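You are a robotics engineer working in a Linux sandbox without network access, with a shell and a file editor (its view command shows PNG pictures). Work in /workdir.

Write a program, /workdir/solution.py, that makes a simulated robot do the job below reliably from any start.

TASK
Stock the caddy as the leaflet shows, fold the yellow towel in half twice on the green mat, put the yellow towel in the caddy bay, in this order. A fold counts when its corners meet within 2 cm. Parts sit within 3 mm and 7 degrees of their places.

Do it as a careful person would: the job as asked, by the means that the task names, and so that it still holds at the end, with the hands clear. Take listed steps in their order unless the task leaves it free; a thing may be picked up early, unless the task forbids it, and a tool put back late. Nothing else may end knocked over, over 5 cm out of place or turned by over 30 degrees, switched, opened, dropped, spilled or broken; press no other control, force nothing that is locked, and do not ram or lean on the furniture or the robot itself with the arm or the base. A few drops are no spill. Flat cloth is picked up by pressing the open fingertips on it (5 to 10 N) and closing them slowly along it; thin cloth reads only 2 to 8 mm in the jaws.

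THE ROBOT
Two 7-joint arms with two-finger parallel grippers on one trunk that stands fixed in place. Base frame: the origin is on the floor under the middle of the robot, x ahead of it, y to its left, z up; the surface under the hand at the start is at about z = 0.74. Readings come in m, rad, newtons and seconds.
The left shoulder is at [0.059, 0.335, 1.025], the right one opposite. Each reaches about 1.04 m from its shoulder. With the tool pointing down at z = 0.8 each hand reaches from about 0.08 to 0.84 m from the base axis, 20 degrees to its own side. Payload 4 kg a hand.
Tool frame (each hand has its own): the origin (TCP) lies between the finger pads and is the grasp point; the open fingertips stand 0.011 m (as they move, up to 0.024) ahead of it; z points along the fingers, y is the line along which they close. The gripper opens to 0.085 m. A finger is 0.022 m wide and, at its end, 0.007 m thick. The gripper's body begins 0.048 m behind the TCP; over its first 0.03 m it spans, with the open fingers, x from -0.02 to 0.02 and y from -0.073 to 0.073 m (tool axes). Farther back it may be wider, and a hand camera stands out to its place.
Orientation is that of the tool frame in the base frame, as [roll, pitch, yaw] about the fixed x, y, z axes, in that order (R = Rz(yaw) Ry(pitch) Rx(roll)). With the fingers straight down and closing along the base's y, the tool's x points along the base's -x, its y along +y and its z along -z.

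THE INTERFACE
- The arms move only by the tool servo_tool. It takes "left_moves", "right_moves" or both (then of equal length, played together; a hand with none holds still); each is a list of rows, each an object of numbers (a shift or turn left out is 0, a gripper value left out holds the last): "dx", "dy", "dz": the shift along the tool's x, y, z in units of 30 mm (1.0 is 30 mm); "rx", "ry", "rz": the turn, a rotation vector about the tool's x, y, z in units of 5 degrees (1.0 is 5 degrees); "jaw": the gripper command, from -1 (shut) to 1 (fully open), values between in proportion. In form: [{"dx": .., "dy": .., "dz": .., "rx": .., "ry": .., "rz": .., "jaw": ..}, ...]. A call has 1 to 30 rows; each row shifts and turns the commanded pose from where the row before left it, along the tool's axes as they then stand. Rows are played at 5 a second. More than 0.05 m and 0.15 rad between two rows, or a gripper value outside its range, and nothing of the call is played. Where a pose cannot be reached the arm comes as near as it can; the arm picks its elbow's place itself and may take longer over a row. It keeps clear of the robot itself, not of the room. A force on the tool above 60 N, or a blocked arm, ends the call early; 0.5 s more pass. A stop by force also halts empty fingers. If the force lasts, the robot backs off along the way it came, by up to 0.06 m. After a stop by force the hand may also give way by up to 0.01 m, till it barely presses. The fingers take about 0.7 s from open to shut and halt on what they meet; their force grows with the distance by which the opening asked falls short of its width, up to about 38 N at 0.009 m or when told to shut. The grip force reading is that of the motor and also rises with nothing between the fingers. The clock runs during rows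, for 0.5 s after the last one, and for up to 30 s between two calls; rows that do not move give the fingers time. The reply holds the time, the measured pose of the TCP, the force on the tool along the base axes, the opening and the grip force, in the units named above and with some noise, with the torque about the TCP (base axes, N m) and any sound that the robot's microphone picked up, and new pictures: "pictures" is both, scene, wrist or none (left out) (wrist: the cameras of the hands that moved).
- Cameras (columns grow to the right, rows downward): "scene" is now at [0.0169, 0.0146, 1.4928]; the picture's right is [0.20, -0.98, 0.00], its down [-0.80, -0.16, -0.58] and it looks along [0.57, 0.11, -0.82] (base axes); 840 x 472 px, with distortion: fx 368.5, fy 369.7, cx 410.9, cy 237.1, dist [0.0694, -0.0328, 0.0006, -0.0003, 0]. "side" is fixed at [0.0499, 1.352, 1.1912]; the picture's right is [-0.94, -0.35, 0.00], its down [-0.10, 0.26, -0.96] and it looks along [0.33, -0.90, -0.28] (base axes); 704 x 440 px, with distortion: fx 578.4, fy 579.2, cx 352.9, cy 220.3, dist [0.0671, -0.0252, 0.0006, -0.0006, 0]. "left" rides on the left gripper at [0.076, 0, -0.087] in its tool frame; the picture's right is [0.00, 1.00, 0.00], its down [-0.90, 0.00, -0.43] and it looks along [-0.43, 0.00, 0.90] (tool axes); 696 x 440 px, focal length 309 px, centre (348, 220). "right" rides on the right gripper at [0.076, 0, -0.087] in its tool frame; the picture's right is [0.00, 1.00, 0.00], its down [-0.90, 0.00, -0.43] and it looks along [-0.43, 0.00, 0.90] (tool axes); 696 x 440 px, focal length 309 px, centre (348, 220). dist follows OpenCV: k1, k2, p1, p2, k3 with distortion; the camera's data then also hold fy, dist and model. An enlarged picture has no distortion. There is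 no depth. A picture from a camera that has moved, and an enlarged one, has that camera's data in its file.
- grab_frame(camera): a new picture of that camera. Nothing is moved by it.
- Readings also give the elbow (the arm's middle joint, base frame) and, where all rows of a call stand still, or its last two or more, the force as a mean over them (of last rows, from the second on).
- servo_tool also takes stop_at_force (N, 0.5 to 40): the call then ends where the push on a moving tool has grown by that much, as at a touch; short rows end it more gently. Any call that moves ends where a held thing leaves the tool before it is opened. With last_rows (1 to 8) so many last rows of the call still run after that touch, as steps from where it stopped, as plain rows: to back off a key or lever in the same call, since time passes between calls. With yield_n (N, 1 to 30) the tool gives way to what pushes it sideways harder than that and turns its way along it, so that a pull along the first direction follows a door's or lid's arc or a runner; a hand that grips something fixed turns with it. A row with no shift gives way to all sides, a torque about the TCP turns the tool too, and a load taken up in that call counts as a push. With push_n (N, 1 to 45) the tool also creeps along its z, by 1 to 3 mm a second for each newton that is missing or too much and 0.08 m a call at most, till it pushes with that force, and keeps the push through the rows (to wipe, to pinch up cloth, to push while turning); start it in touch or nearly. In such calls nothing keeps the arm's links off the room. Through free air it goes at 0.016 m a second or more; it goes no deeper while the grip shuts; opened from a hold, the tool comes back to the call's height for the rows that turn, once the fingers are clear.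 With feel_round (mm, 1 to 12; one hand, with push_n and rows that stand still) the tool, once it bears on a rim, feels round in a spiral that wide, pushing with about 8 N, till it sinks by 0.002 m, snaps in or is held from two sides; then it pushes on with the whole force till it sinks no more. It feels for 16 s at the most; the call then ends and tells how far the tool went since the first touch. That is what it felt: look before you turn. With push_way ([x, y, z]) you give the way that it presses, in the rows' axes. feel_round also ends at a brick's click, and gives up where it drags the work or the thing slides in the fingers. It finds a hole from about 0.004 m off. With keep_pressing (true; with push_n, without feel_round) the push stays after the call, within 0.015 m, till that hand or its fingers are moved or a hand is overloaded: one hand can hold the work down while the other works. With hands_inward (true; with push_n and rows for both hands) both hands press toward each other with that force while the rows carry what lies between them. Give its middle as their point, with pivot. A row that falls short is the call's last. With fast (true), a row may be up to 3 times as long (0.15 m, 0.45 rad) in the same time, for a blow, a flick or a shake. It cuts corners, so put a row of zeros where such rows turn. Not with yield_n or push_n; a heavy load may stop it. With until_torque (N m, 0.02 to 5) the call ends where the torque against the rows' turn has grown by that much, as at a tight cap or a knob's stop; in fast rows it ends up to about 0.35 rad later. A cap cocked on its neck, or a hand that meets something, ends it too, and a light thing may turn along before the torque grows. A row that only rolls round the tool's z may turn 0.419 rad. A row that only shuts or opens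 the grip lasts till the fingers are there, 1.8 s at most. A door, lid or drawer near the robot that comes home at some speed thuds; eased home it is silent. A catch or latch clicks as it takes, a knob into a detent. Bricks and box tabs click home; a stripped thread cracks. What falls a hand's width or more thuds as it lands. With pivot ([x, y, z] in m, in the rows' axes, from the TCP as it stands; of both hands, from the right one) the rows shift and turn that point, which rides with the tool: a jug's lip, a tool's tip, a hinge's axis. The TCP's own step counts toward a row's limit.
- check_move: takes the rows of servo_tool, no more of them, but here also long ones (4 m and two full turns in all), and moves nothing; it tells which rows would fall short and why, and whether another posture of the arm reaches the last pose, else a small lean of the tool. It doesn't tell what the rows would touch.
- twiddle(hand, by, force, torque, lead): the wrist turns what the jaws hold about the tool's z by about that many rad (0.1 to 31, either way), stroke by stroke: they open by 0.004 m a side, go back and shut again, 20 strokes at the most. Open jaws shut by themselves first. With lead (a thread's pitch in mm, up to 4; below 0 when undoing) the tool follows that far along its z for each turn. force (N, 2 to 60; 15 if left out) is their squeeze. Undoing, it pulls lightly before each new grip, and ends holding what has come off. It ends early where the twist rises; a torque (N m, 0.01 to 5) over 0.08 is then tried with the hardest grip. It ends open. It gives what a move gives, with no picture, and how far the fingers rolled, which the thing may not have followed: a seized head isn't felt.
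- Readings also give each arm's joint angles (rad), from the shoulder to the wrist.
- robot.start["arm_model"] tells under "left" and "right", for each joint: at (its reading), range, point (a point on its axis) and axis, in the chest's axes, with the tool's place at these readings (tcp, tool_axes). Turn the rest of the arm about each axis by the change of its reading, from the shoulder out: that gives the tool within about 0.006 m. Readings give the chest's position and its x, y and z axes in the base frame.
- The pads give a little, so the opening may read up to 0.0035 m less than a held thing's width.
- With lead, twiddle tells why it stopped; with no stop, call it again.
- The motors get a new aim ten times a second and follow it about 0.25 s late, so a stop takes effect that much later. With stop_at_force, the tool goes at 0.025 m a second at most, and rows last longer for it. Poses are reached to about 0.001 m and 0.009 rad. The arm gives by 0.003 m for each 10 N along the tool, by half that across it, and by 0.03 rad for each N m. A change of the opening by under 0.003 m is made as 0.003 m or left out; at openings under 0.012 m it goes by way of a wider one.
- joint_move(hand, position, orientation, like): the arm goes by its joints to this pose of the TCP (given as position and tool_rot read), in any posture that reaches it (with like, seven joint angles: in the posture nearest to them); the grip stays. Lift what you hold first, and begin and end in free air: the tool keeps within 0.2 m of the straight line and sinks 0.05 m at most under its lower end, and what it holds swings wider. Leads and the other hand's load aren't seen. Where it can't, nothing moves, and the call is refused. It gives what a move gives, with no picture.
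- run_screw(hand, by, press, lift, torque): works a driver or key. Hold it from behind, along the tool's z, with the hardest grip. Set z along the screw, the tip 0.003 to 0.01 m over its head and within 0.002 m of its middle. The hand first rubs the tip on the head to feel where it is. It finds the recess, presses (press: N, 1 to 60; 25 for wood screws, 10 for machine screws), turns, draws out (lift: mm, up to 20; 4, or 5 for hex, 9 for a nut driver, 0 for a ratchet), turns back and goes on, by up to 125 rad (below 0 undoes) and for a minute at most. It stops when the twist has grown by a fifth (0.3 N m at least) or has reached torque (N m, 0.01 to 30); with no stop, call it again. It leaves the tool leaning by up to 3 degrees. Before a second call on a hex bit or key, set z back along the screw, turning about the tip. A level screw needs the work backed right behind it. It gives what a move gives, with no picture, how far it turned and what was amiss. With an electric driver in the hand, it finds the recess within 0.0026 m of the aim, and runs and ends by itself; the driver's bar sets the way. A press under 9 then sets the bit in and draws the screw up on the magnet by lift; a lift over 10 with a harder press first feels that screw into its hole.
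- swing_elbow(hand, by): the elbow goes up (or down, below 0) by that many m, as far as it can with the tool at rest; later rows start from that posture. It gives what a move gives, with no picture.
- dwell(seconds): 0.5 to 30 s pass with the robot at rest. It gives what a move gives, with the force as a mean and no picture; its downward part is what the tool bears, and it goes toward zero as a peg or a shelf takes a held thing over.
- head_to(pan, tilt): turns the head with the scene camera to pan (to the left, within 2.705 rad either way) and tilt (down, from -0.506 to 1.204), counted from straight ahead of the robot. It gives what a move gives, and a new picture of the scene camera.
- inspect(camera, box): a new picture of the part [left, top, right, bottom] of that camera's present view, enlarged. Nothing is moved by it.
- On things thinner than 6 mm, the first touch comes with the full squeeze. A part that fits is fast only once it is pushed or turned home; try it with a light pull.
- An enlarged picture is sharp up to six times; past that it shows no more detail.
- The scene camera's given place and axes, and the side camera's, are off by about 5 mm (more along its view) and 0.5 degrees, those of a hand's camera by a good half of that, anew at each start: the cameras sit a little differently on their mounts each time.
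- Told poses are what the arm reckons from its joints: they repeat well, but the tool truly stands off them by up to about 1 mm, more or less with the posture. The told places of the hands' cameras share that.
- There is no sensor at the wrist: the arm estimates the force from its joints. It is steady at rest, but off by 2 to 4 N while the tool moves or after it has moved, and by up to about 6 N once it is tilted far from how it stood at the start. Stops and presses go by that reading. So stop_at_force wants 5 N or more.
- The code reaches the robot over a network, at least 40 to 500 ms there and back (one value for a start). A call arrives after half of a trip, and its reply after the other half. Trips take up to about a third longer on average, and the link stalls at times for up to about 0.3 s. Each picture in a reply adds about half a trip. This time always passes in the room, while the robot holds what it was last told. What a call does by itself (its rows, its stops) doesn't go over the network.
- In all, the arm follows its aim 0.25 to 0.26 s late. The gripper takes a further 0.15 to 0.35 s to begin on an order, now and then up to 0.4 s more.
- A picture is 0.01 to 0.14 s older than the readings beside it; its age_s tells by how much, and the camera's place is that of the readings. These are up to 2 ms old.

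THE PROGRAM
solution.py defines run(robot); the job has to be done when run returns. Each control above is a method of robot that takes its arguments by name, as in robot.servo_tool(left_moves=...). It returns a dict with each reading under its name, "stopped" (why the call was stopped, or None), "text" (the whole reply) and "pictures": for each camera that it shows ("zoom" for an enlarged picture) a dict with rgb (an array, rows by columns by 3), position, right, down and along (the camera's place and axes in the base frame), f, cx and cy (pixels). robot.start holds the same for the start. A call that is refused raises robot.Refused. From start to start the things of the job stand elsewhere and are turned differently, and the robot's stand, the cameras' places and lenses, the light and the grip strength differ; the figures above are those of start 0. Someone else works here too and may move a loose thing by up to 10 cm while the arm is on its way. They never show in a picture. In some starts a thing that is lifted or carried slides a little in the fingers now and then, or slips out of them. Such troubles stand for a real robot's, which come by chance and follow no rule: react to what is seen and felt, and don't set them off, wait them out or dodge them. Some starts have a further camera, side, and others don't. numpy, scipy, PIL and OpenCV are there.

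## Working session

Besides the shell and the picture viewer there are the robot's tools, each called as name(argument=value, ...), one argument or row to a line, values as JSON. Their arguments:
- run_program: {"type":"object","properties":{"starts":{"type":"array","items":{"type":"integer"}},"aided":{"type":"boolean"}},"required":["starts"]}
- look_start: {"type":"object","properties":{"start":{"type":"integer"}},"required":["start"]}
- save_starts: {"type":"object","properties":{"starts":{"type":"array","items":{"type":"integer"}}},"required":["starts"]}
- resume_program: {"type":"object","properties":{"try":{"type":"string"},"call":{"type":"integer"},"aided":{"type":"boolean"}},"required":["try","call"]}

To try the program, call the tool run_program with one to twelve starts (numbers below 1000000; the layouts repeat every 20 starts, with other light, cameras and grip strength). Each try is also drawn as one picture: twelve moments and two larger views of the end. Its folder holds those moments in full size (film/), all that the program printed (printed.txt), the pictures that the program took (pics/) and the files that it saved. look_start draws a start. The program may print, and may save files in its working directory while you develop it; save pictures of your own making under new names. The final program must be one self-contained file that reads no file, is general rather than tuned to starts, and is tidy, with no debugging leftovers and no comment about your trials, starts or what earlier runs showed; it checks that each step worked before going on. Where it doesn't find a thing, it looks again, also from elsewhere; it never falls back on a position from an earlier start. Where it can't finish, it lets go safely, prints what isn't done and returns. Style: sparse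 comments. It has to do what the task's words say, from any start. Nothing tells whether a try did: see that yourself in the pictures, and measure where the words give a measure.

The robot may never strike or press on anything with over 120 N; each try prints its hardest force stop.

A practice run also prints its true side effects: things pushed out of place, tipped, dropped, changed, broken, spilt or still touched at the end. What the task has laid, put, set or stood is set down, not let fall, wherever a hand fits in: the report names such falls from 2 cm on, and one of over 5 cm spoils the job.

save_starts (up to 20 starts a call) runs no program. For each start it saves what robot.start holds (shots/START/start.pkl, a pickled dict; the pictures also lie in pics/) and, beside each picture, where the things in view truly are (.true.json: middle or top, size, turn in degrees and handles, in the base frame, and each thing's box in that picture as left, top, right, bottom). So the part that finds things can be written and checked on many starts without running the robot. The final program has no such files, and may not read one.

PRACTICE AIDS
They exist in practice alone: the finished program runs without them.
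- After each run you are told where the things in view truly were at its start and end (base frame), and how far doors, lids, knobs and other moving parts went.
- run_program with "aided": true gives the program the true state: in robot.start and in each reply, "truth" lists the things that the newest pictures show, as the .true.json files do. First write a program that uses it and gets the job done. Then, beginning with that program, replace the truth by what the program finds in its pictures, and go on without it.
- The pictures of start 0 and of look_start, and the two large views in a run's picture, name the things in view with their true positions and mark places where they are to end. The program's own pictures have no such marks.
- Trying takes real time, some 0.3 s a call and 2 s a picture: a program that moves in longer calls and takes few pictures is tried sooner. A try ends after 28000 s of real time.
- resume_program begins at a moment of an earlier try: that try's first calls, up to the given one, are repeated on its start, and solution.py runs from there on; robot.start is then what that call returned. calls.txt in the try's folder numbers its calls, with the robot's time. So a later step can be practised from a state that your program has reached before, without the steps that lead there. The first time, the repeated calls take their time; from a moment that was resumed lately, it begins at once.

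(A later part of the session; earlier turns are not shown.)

View /workdir/tmp/s141.png

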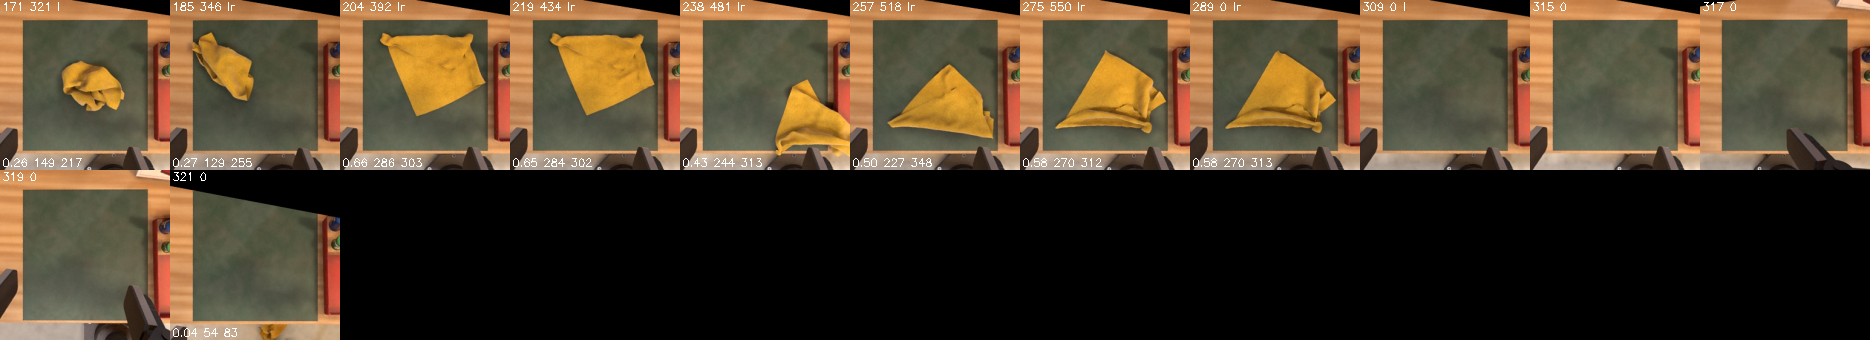

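View /workdir/tmp/s151.png

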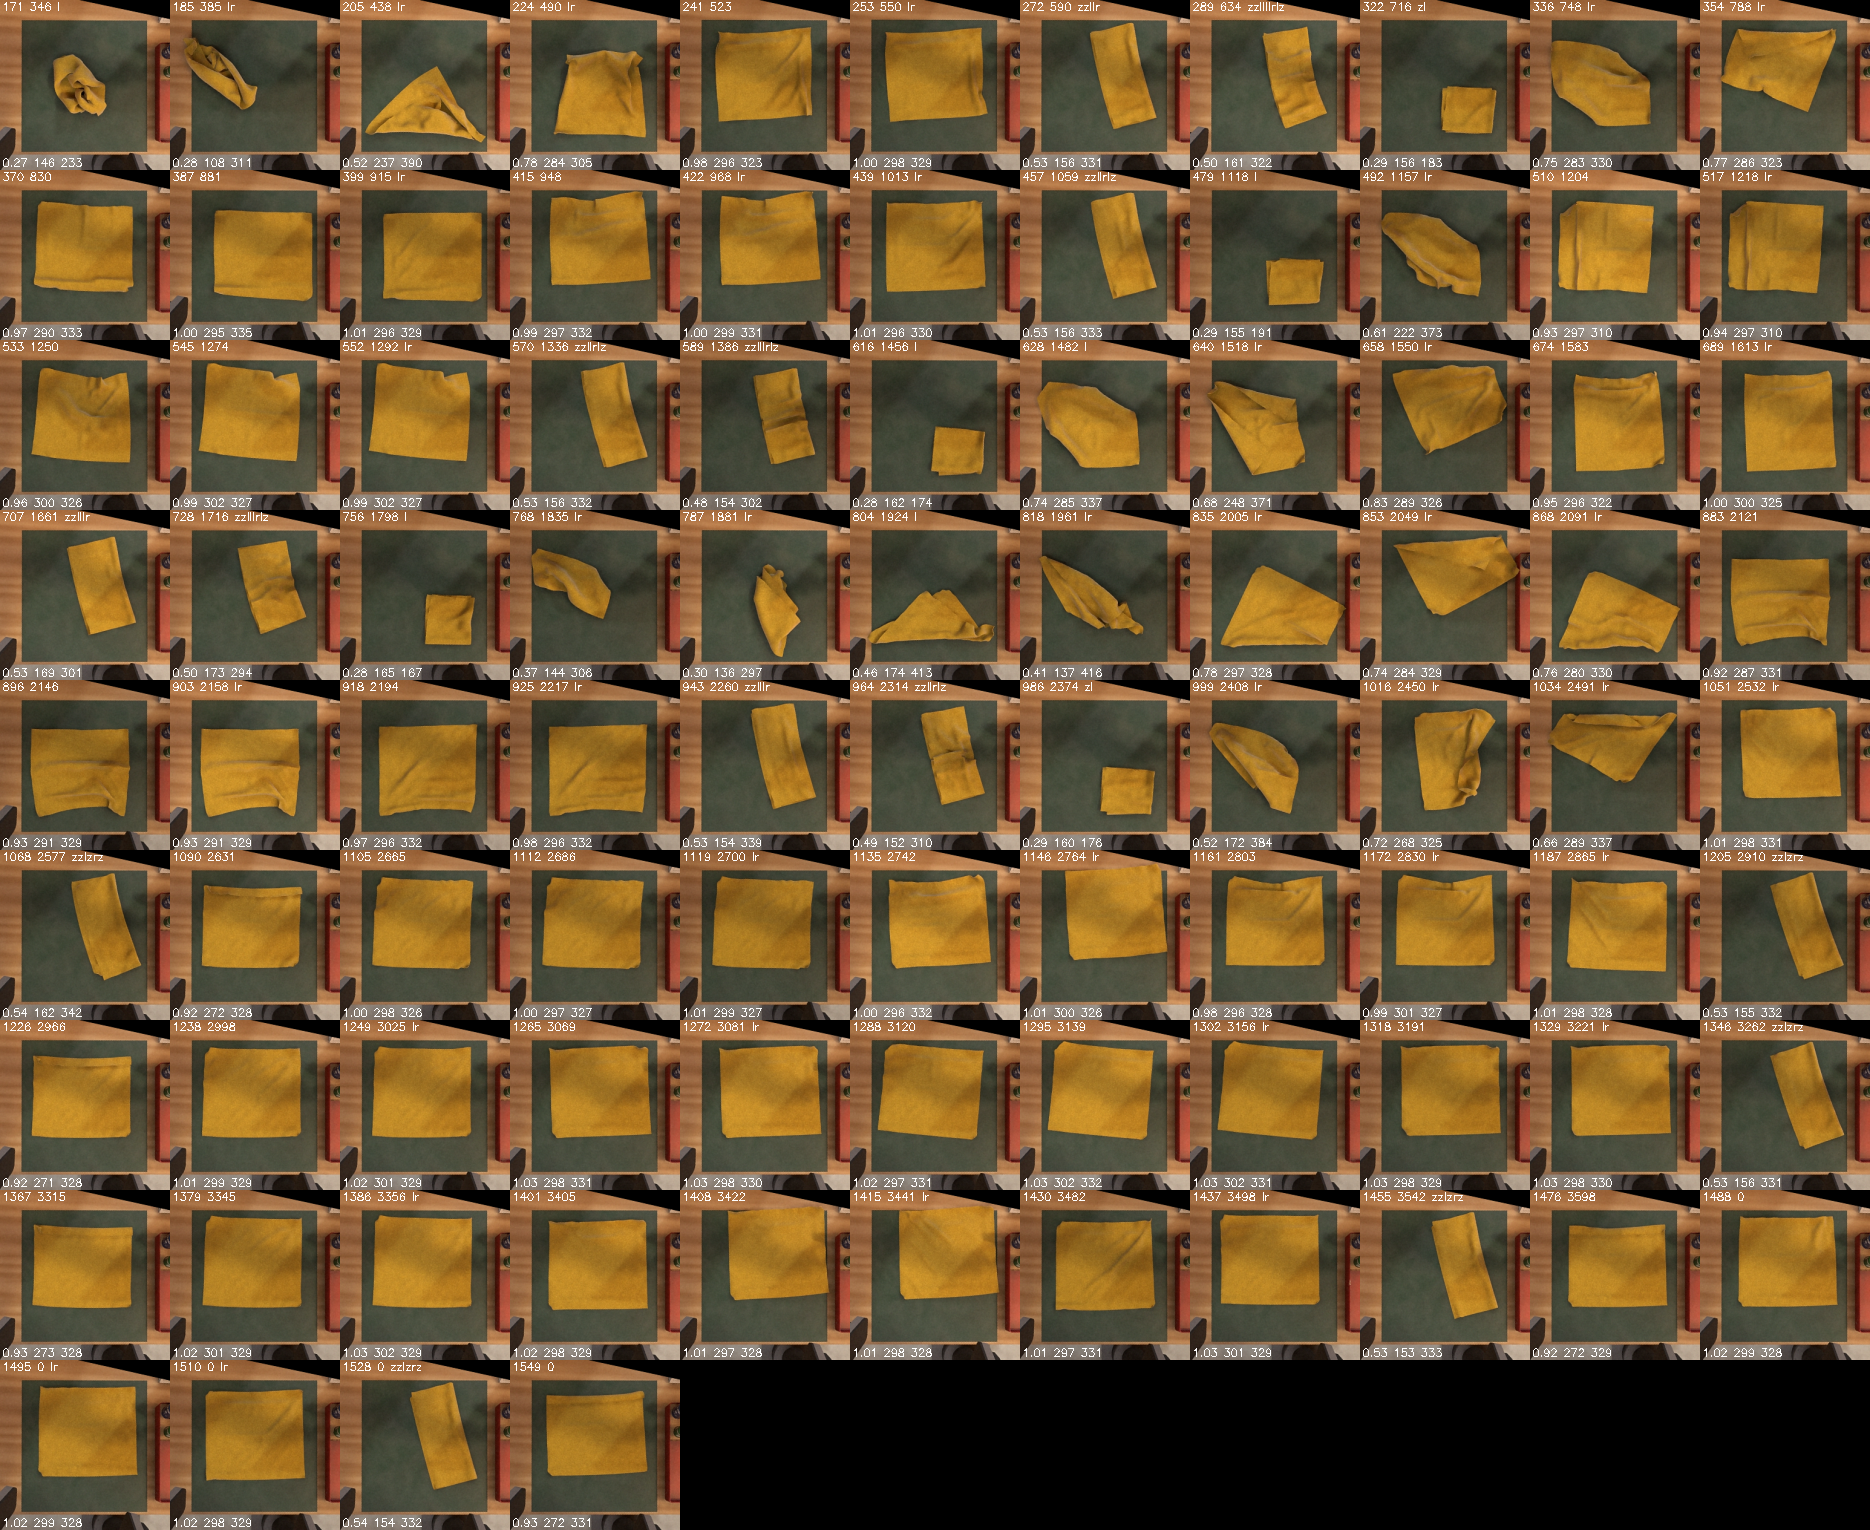

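View /workdir/tmp/s145.png

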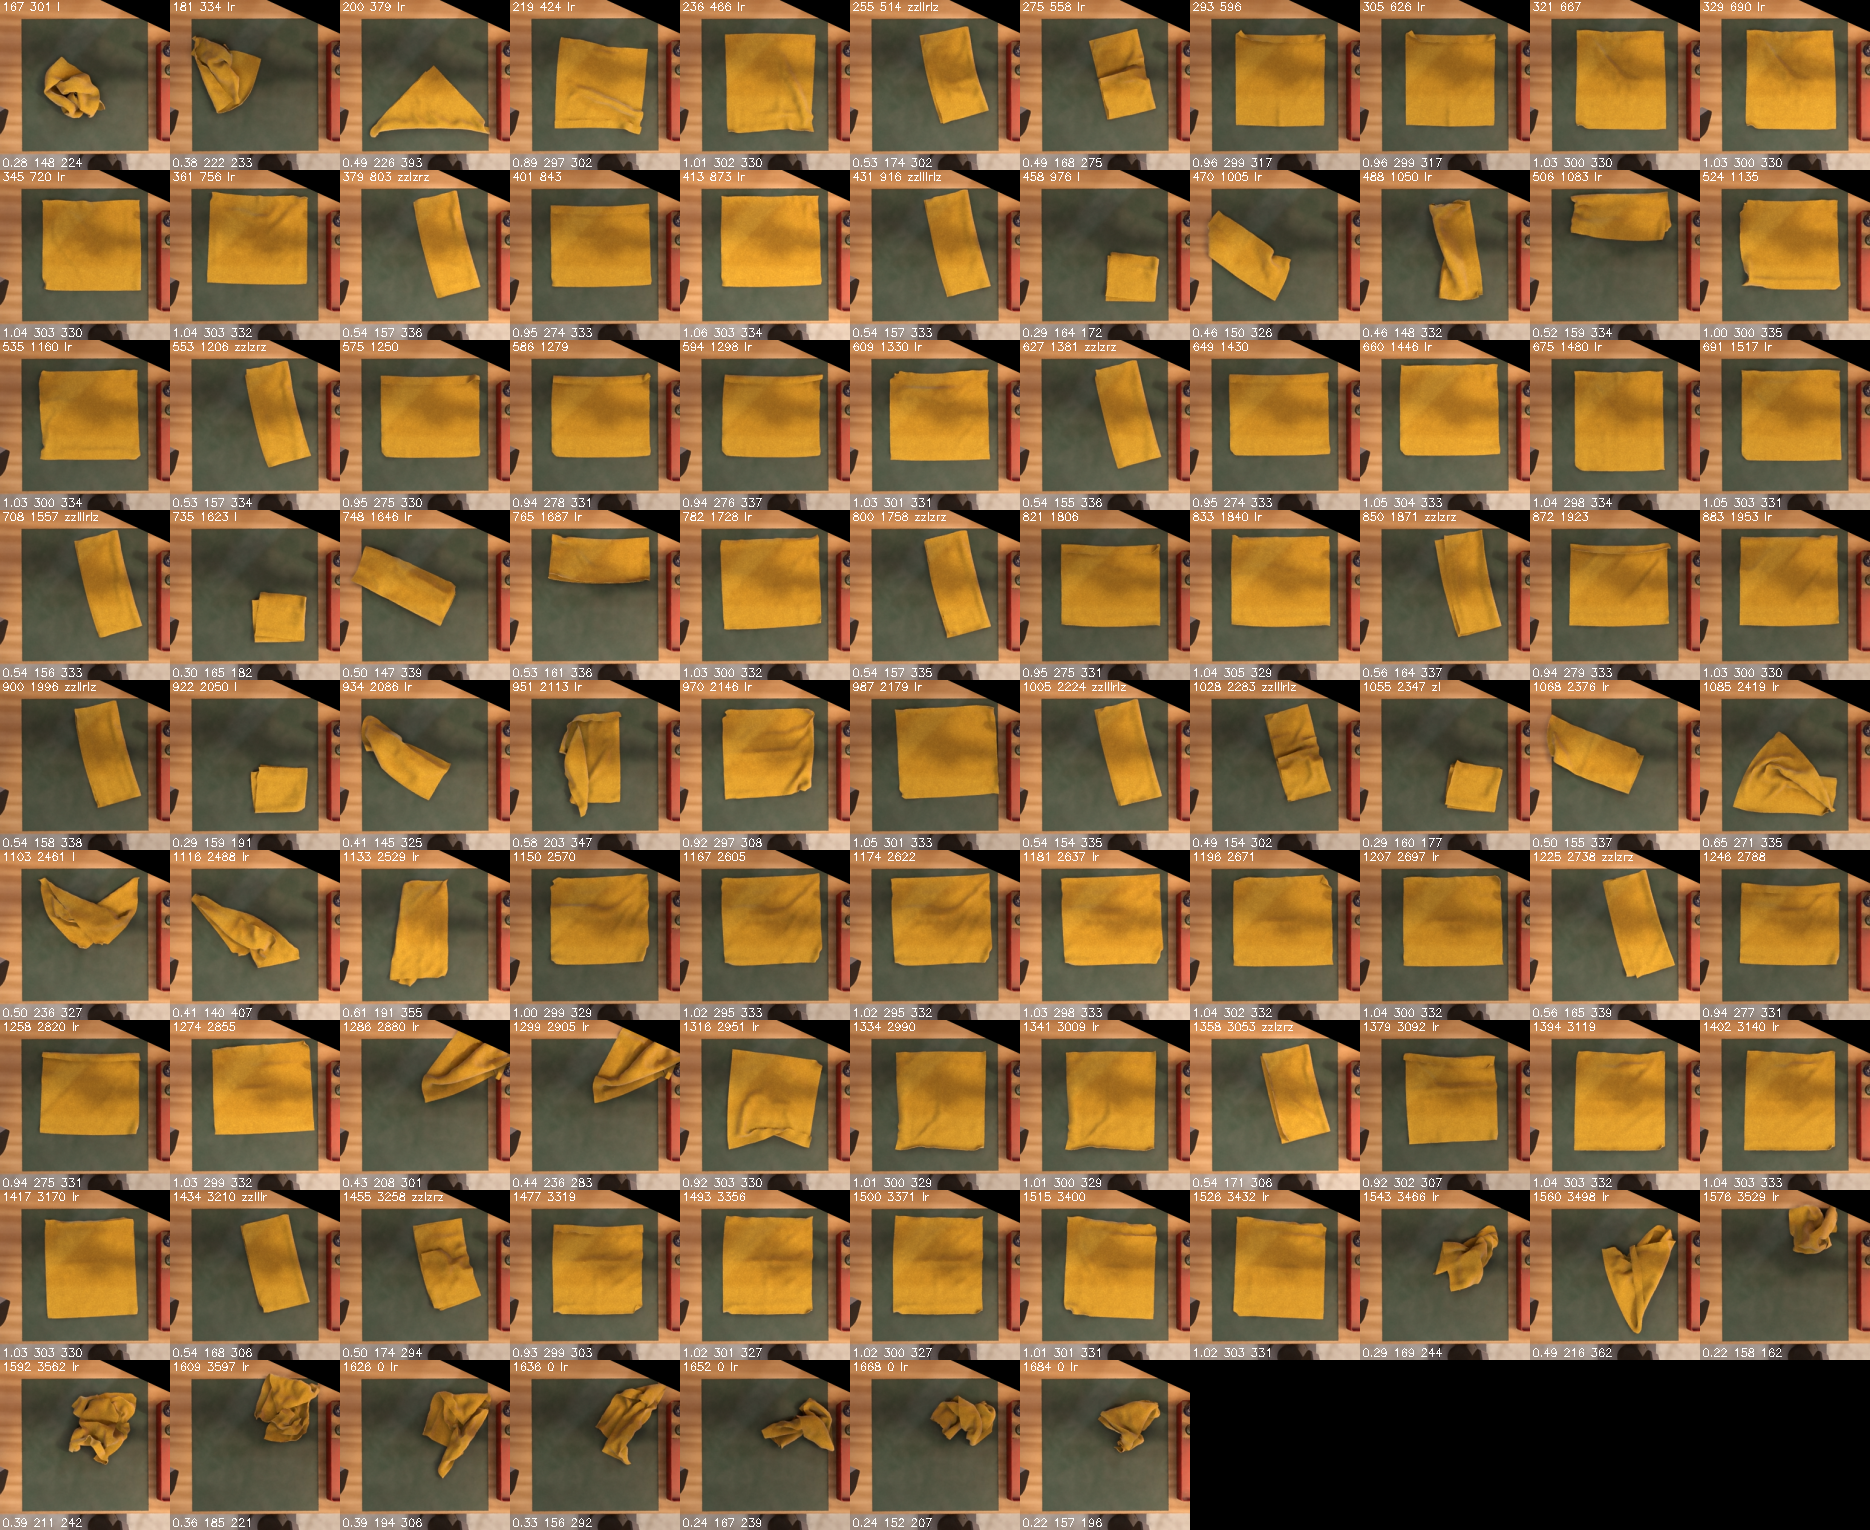

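View /workdir/tmp/s146.png

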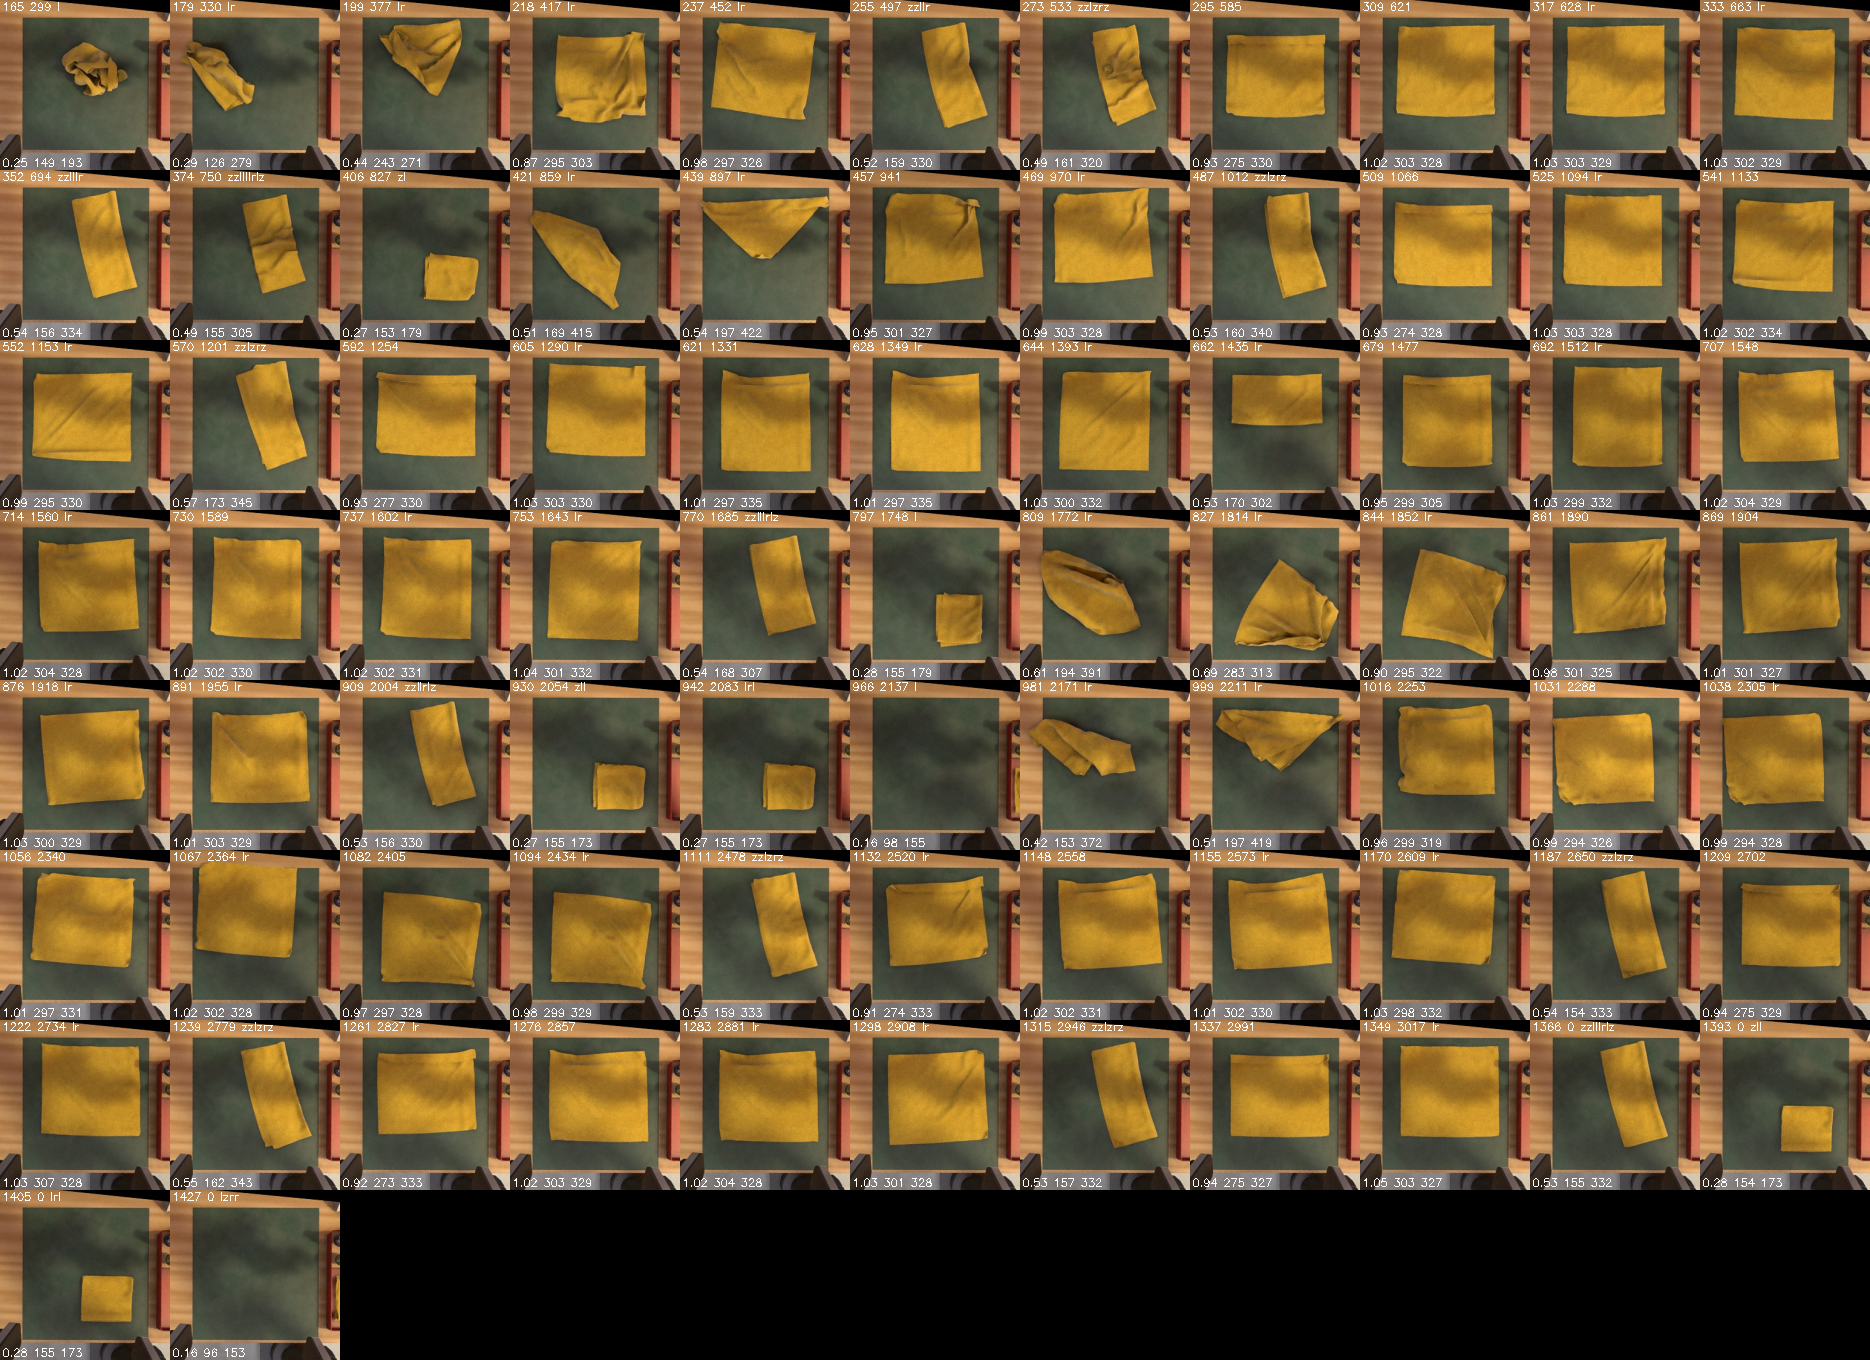

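```bash
cd /workdir; python3 - <<'E'
import cv2,numpy as np
cv2.imwrite('tmp/m.png',np.vstack([cv2.imread('tmp/s%d.png'%s) for s in (143,150)]))
cv2.imwrite('tmp/m2.png',np.vstack([cv2.imread('tmp/s%d.png'%s) for s in (148,144,147,149,142,140)]))
E
```

```text
(no output)
```

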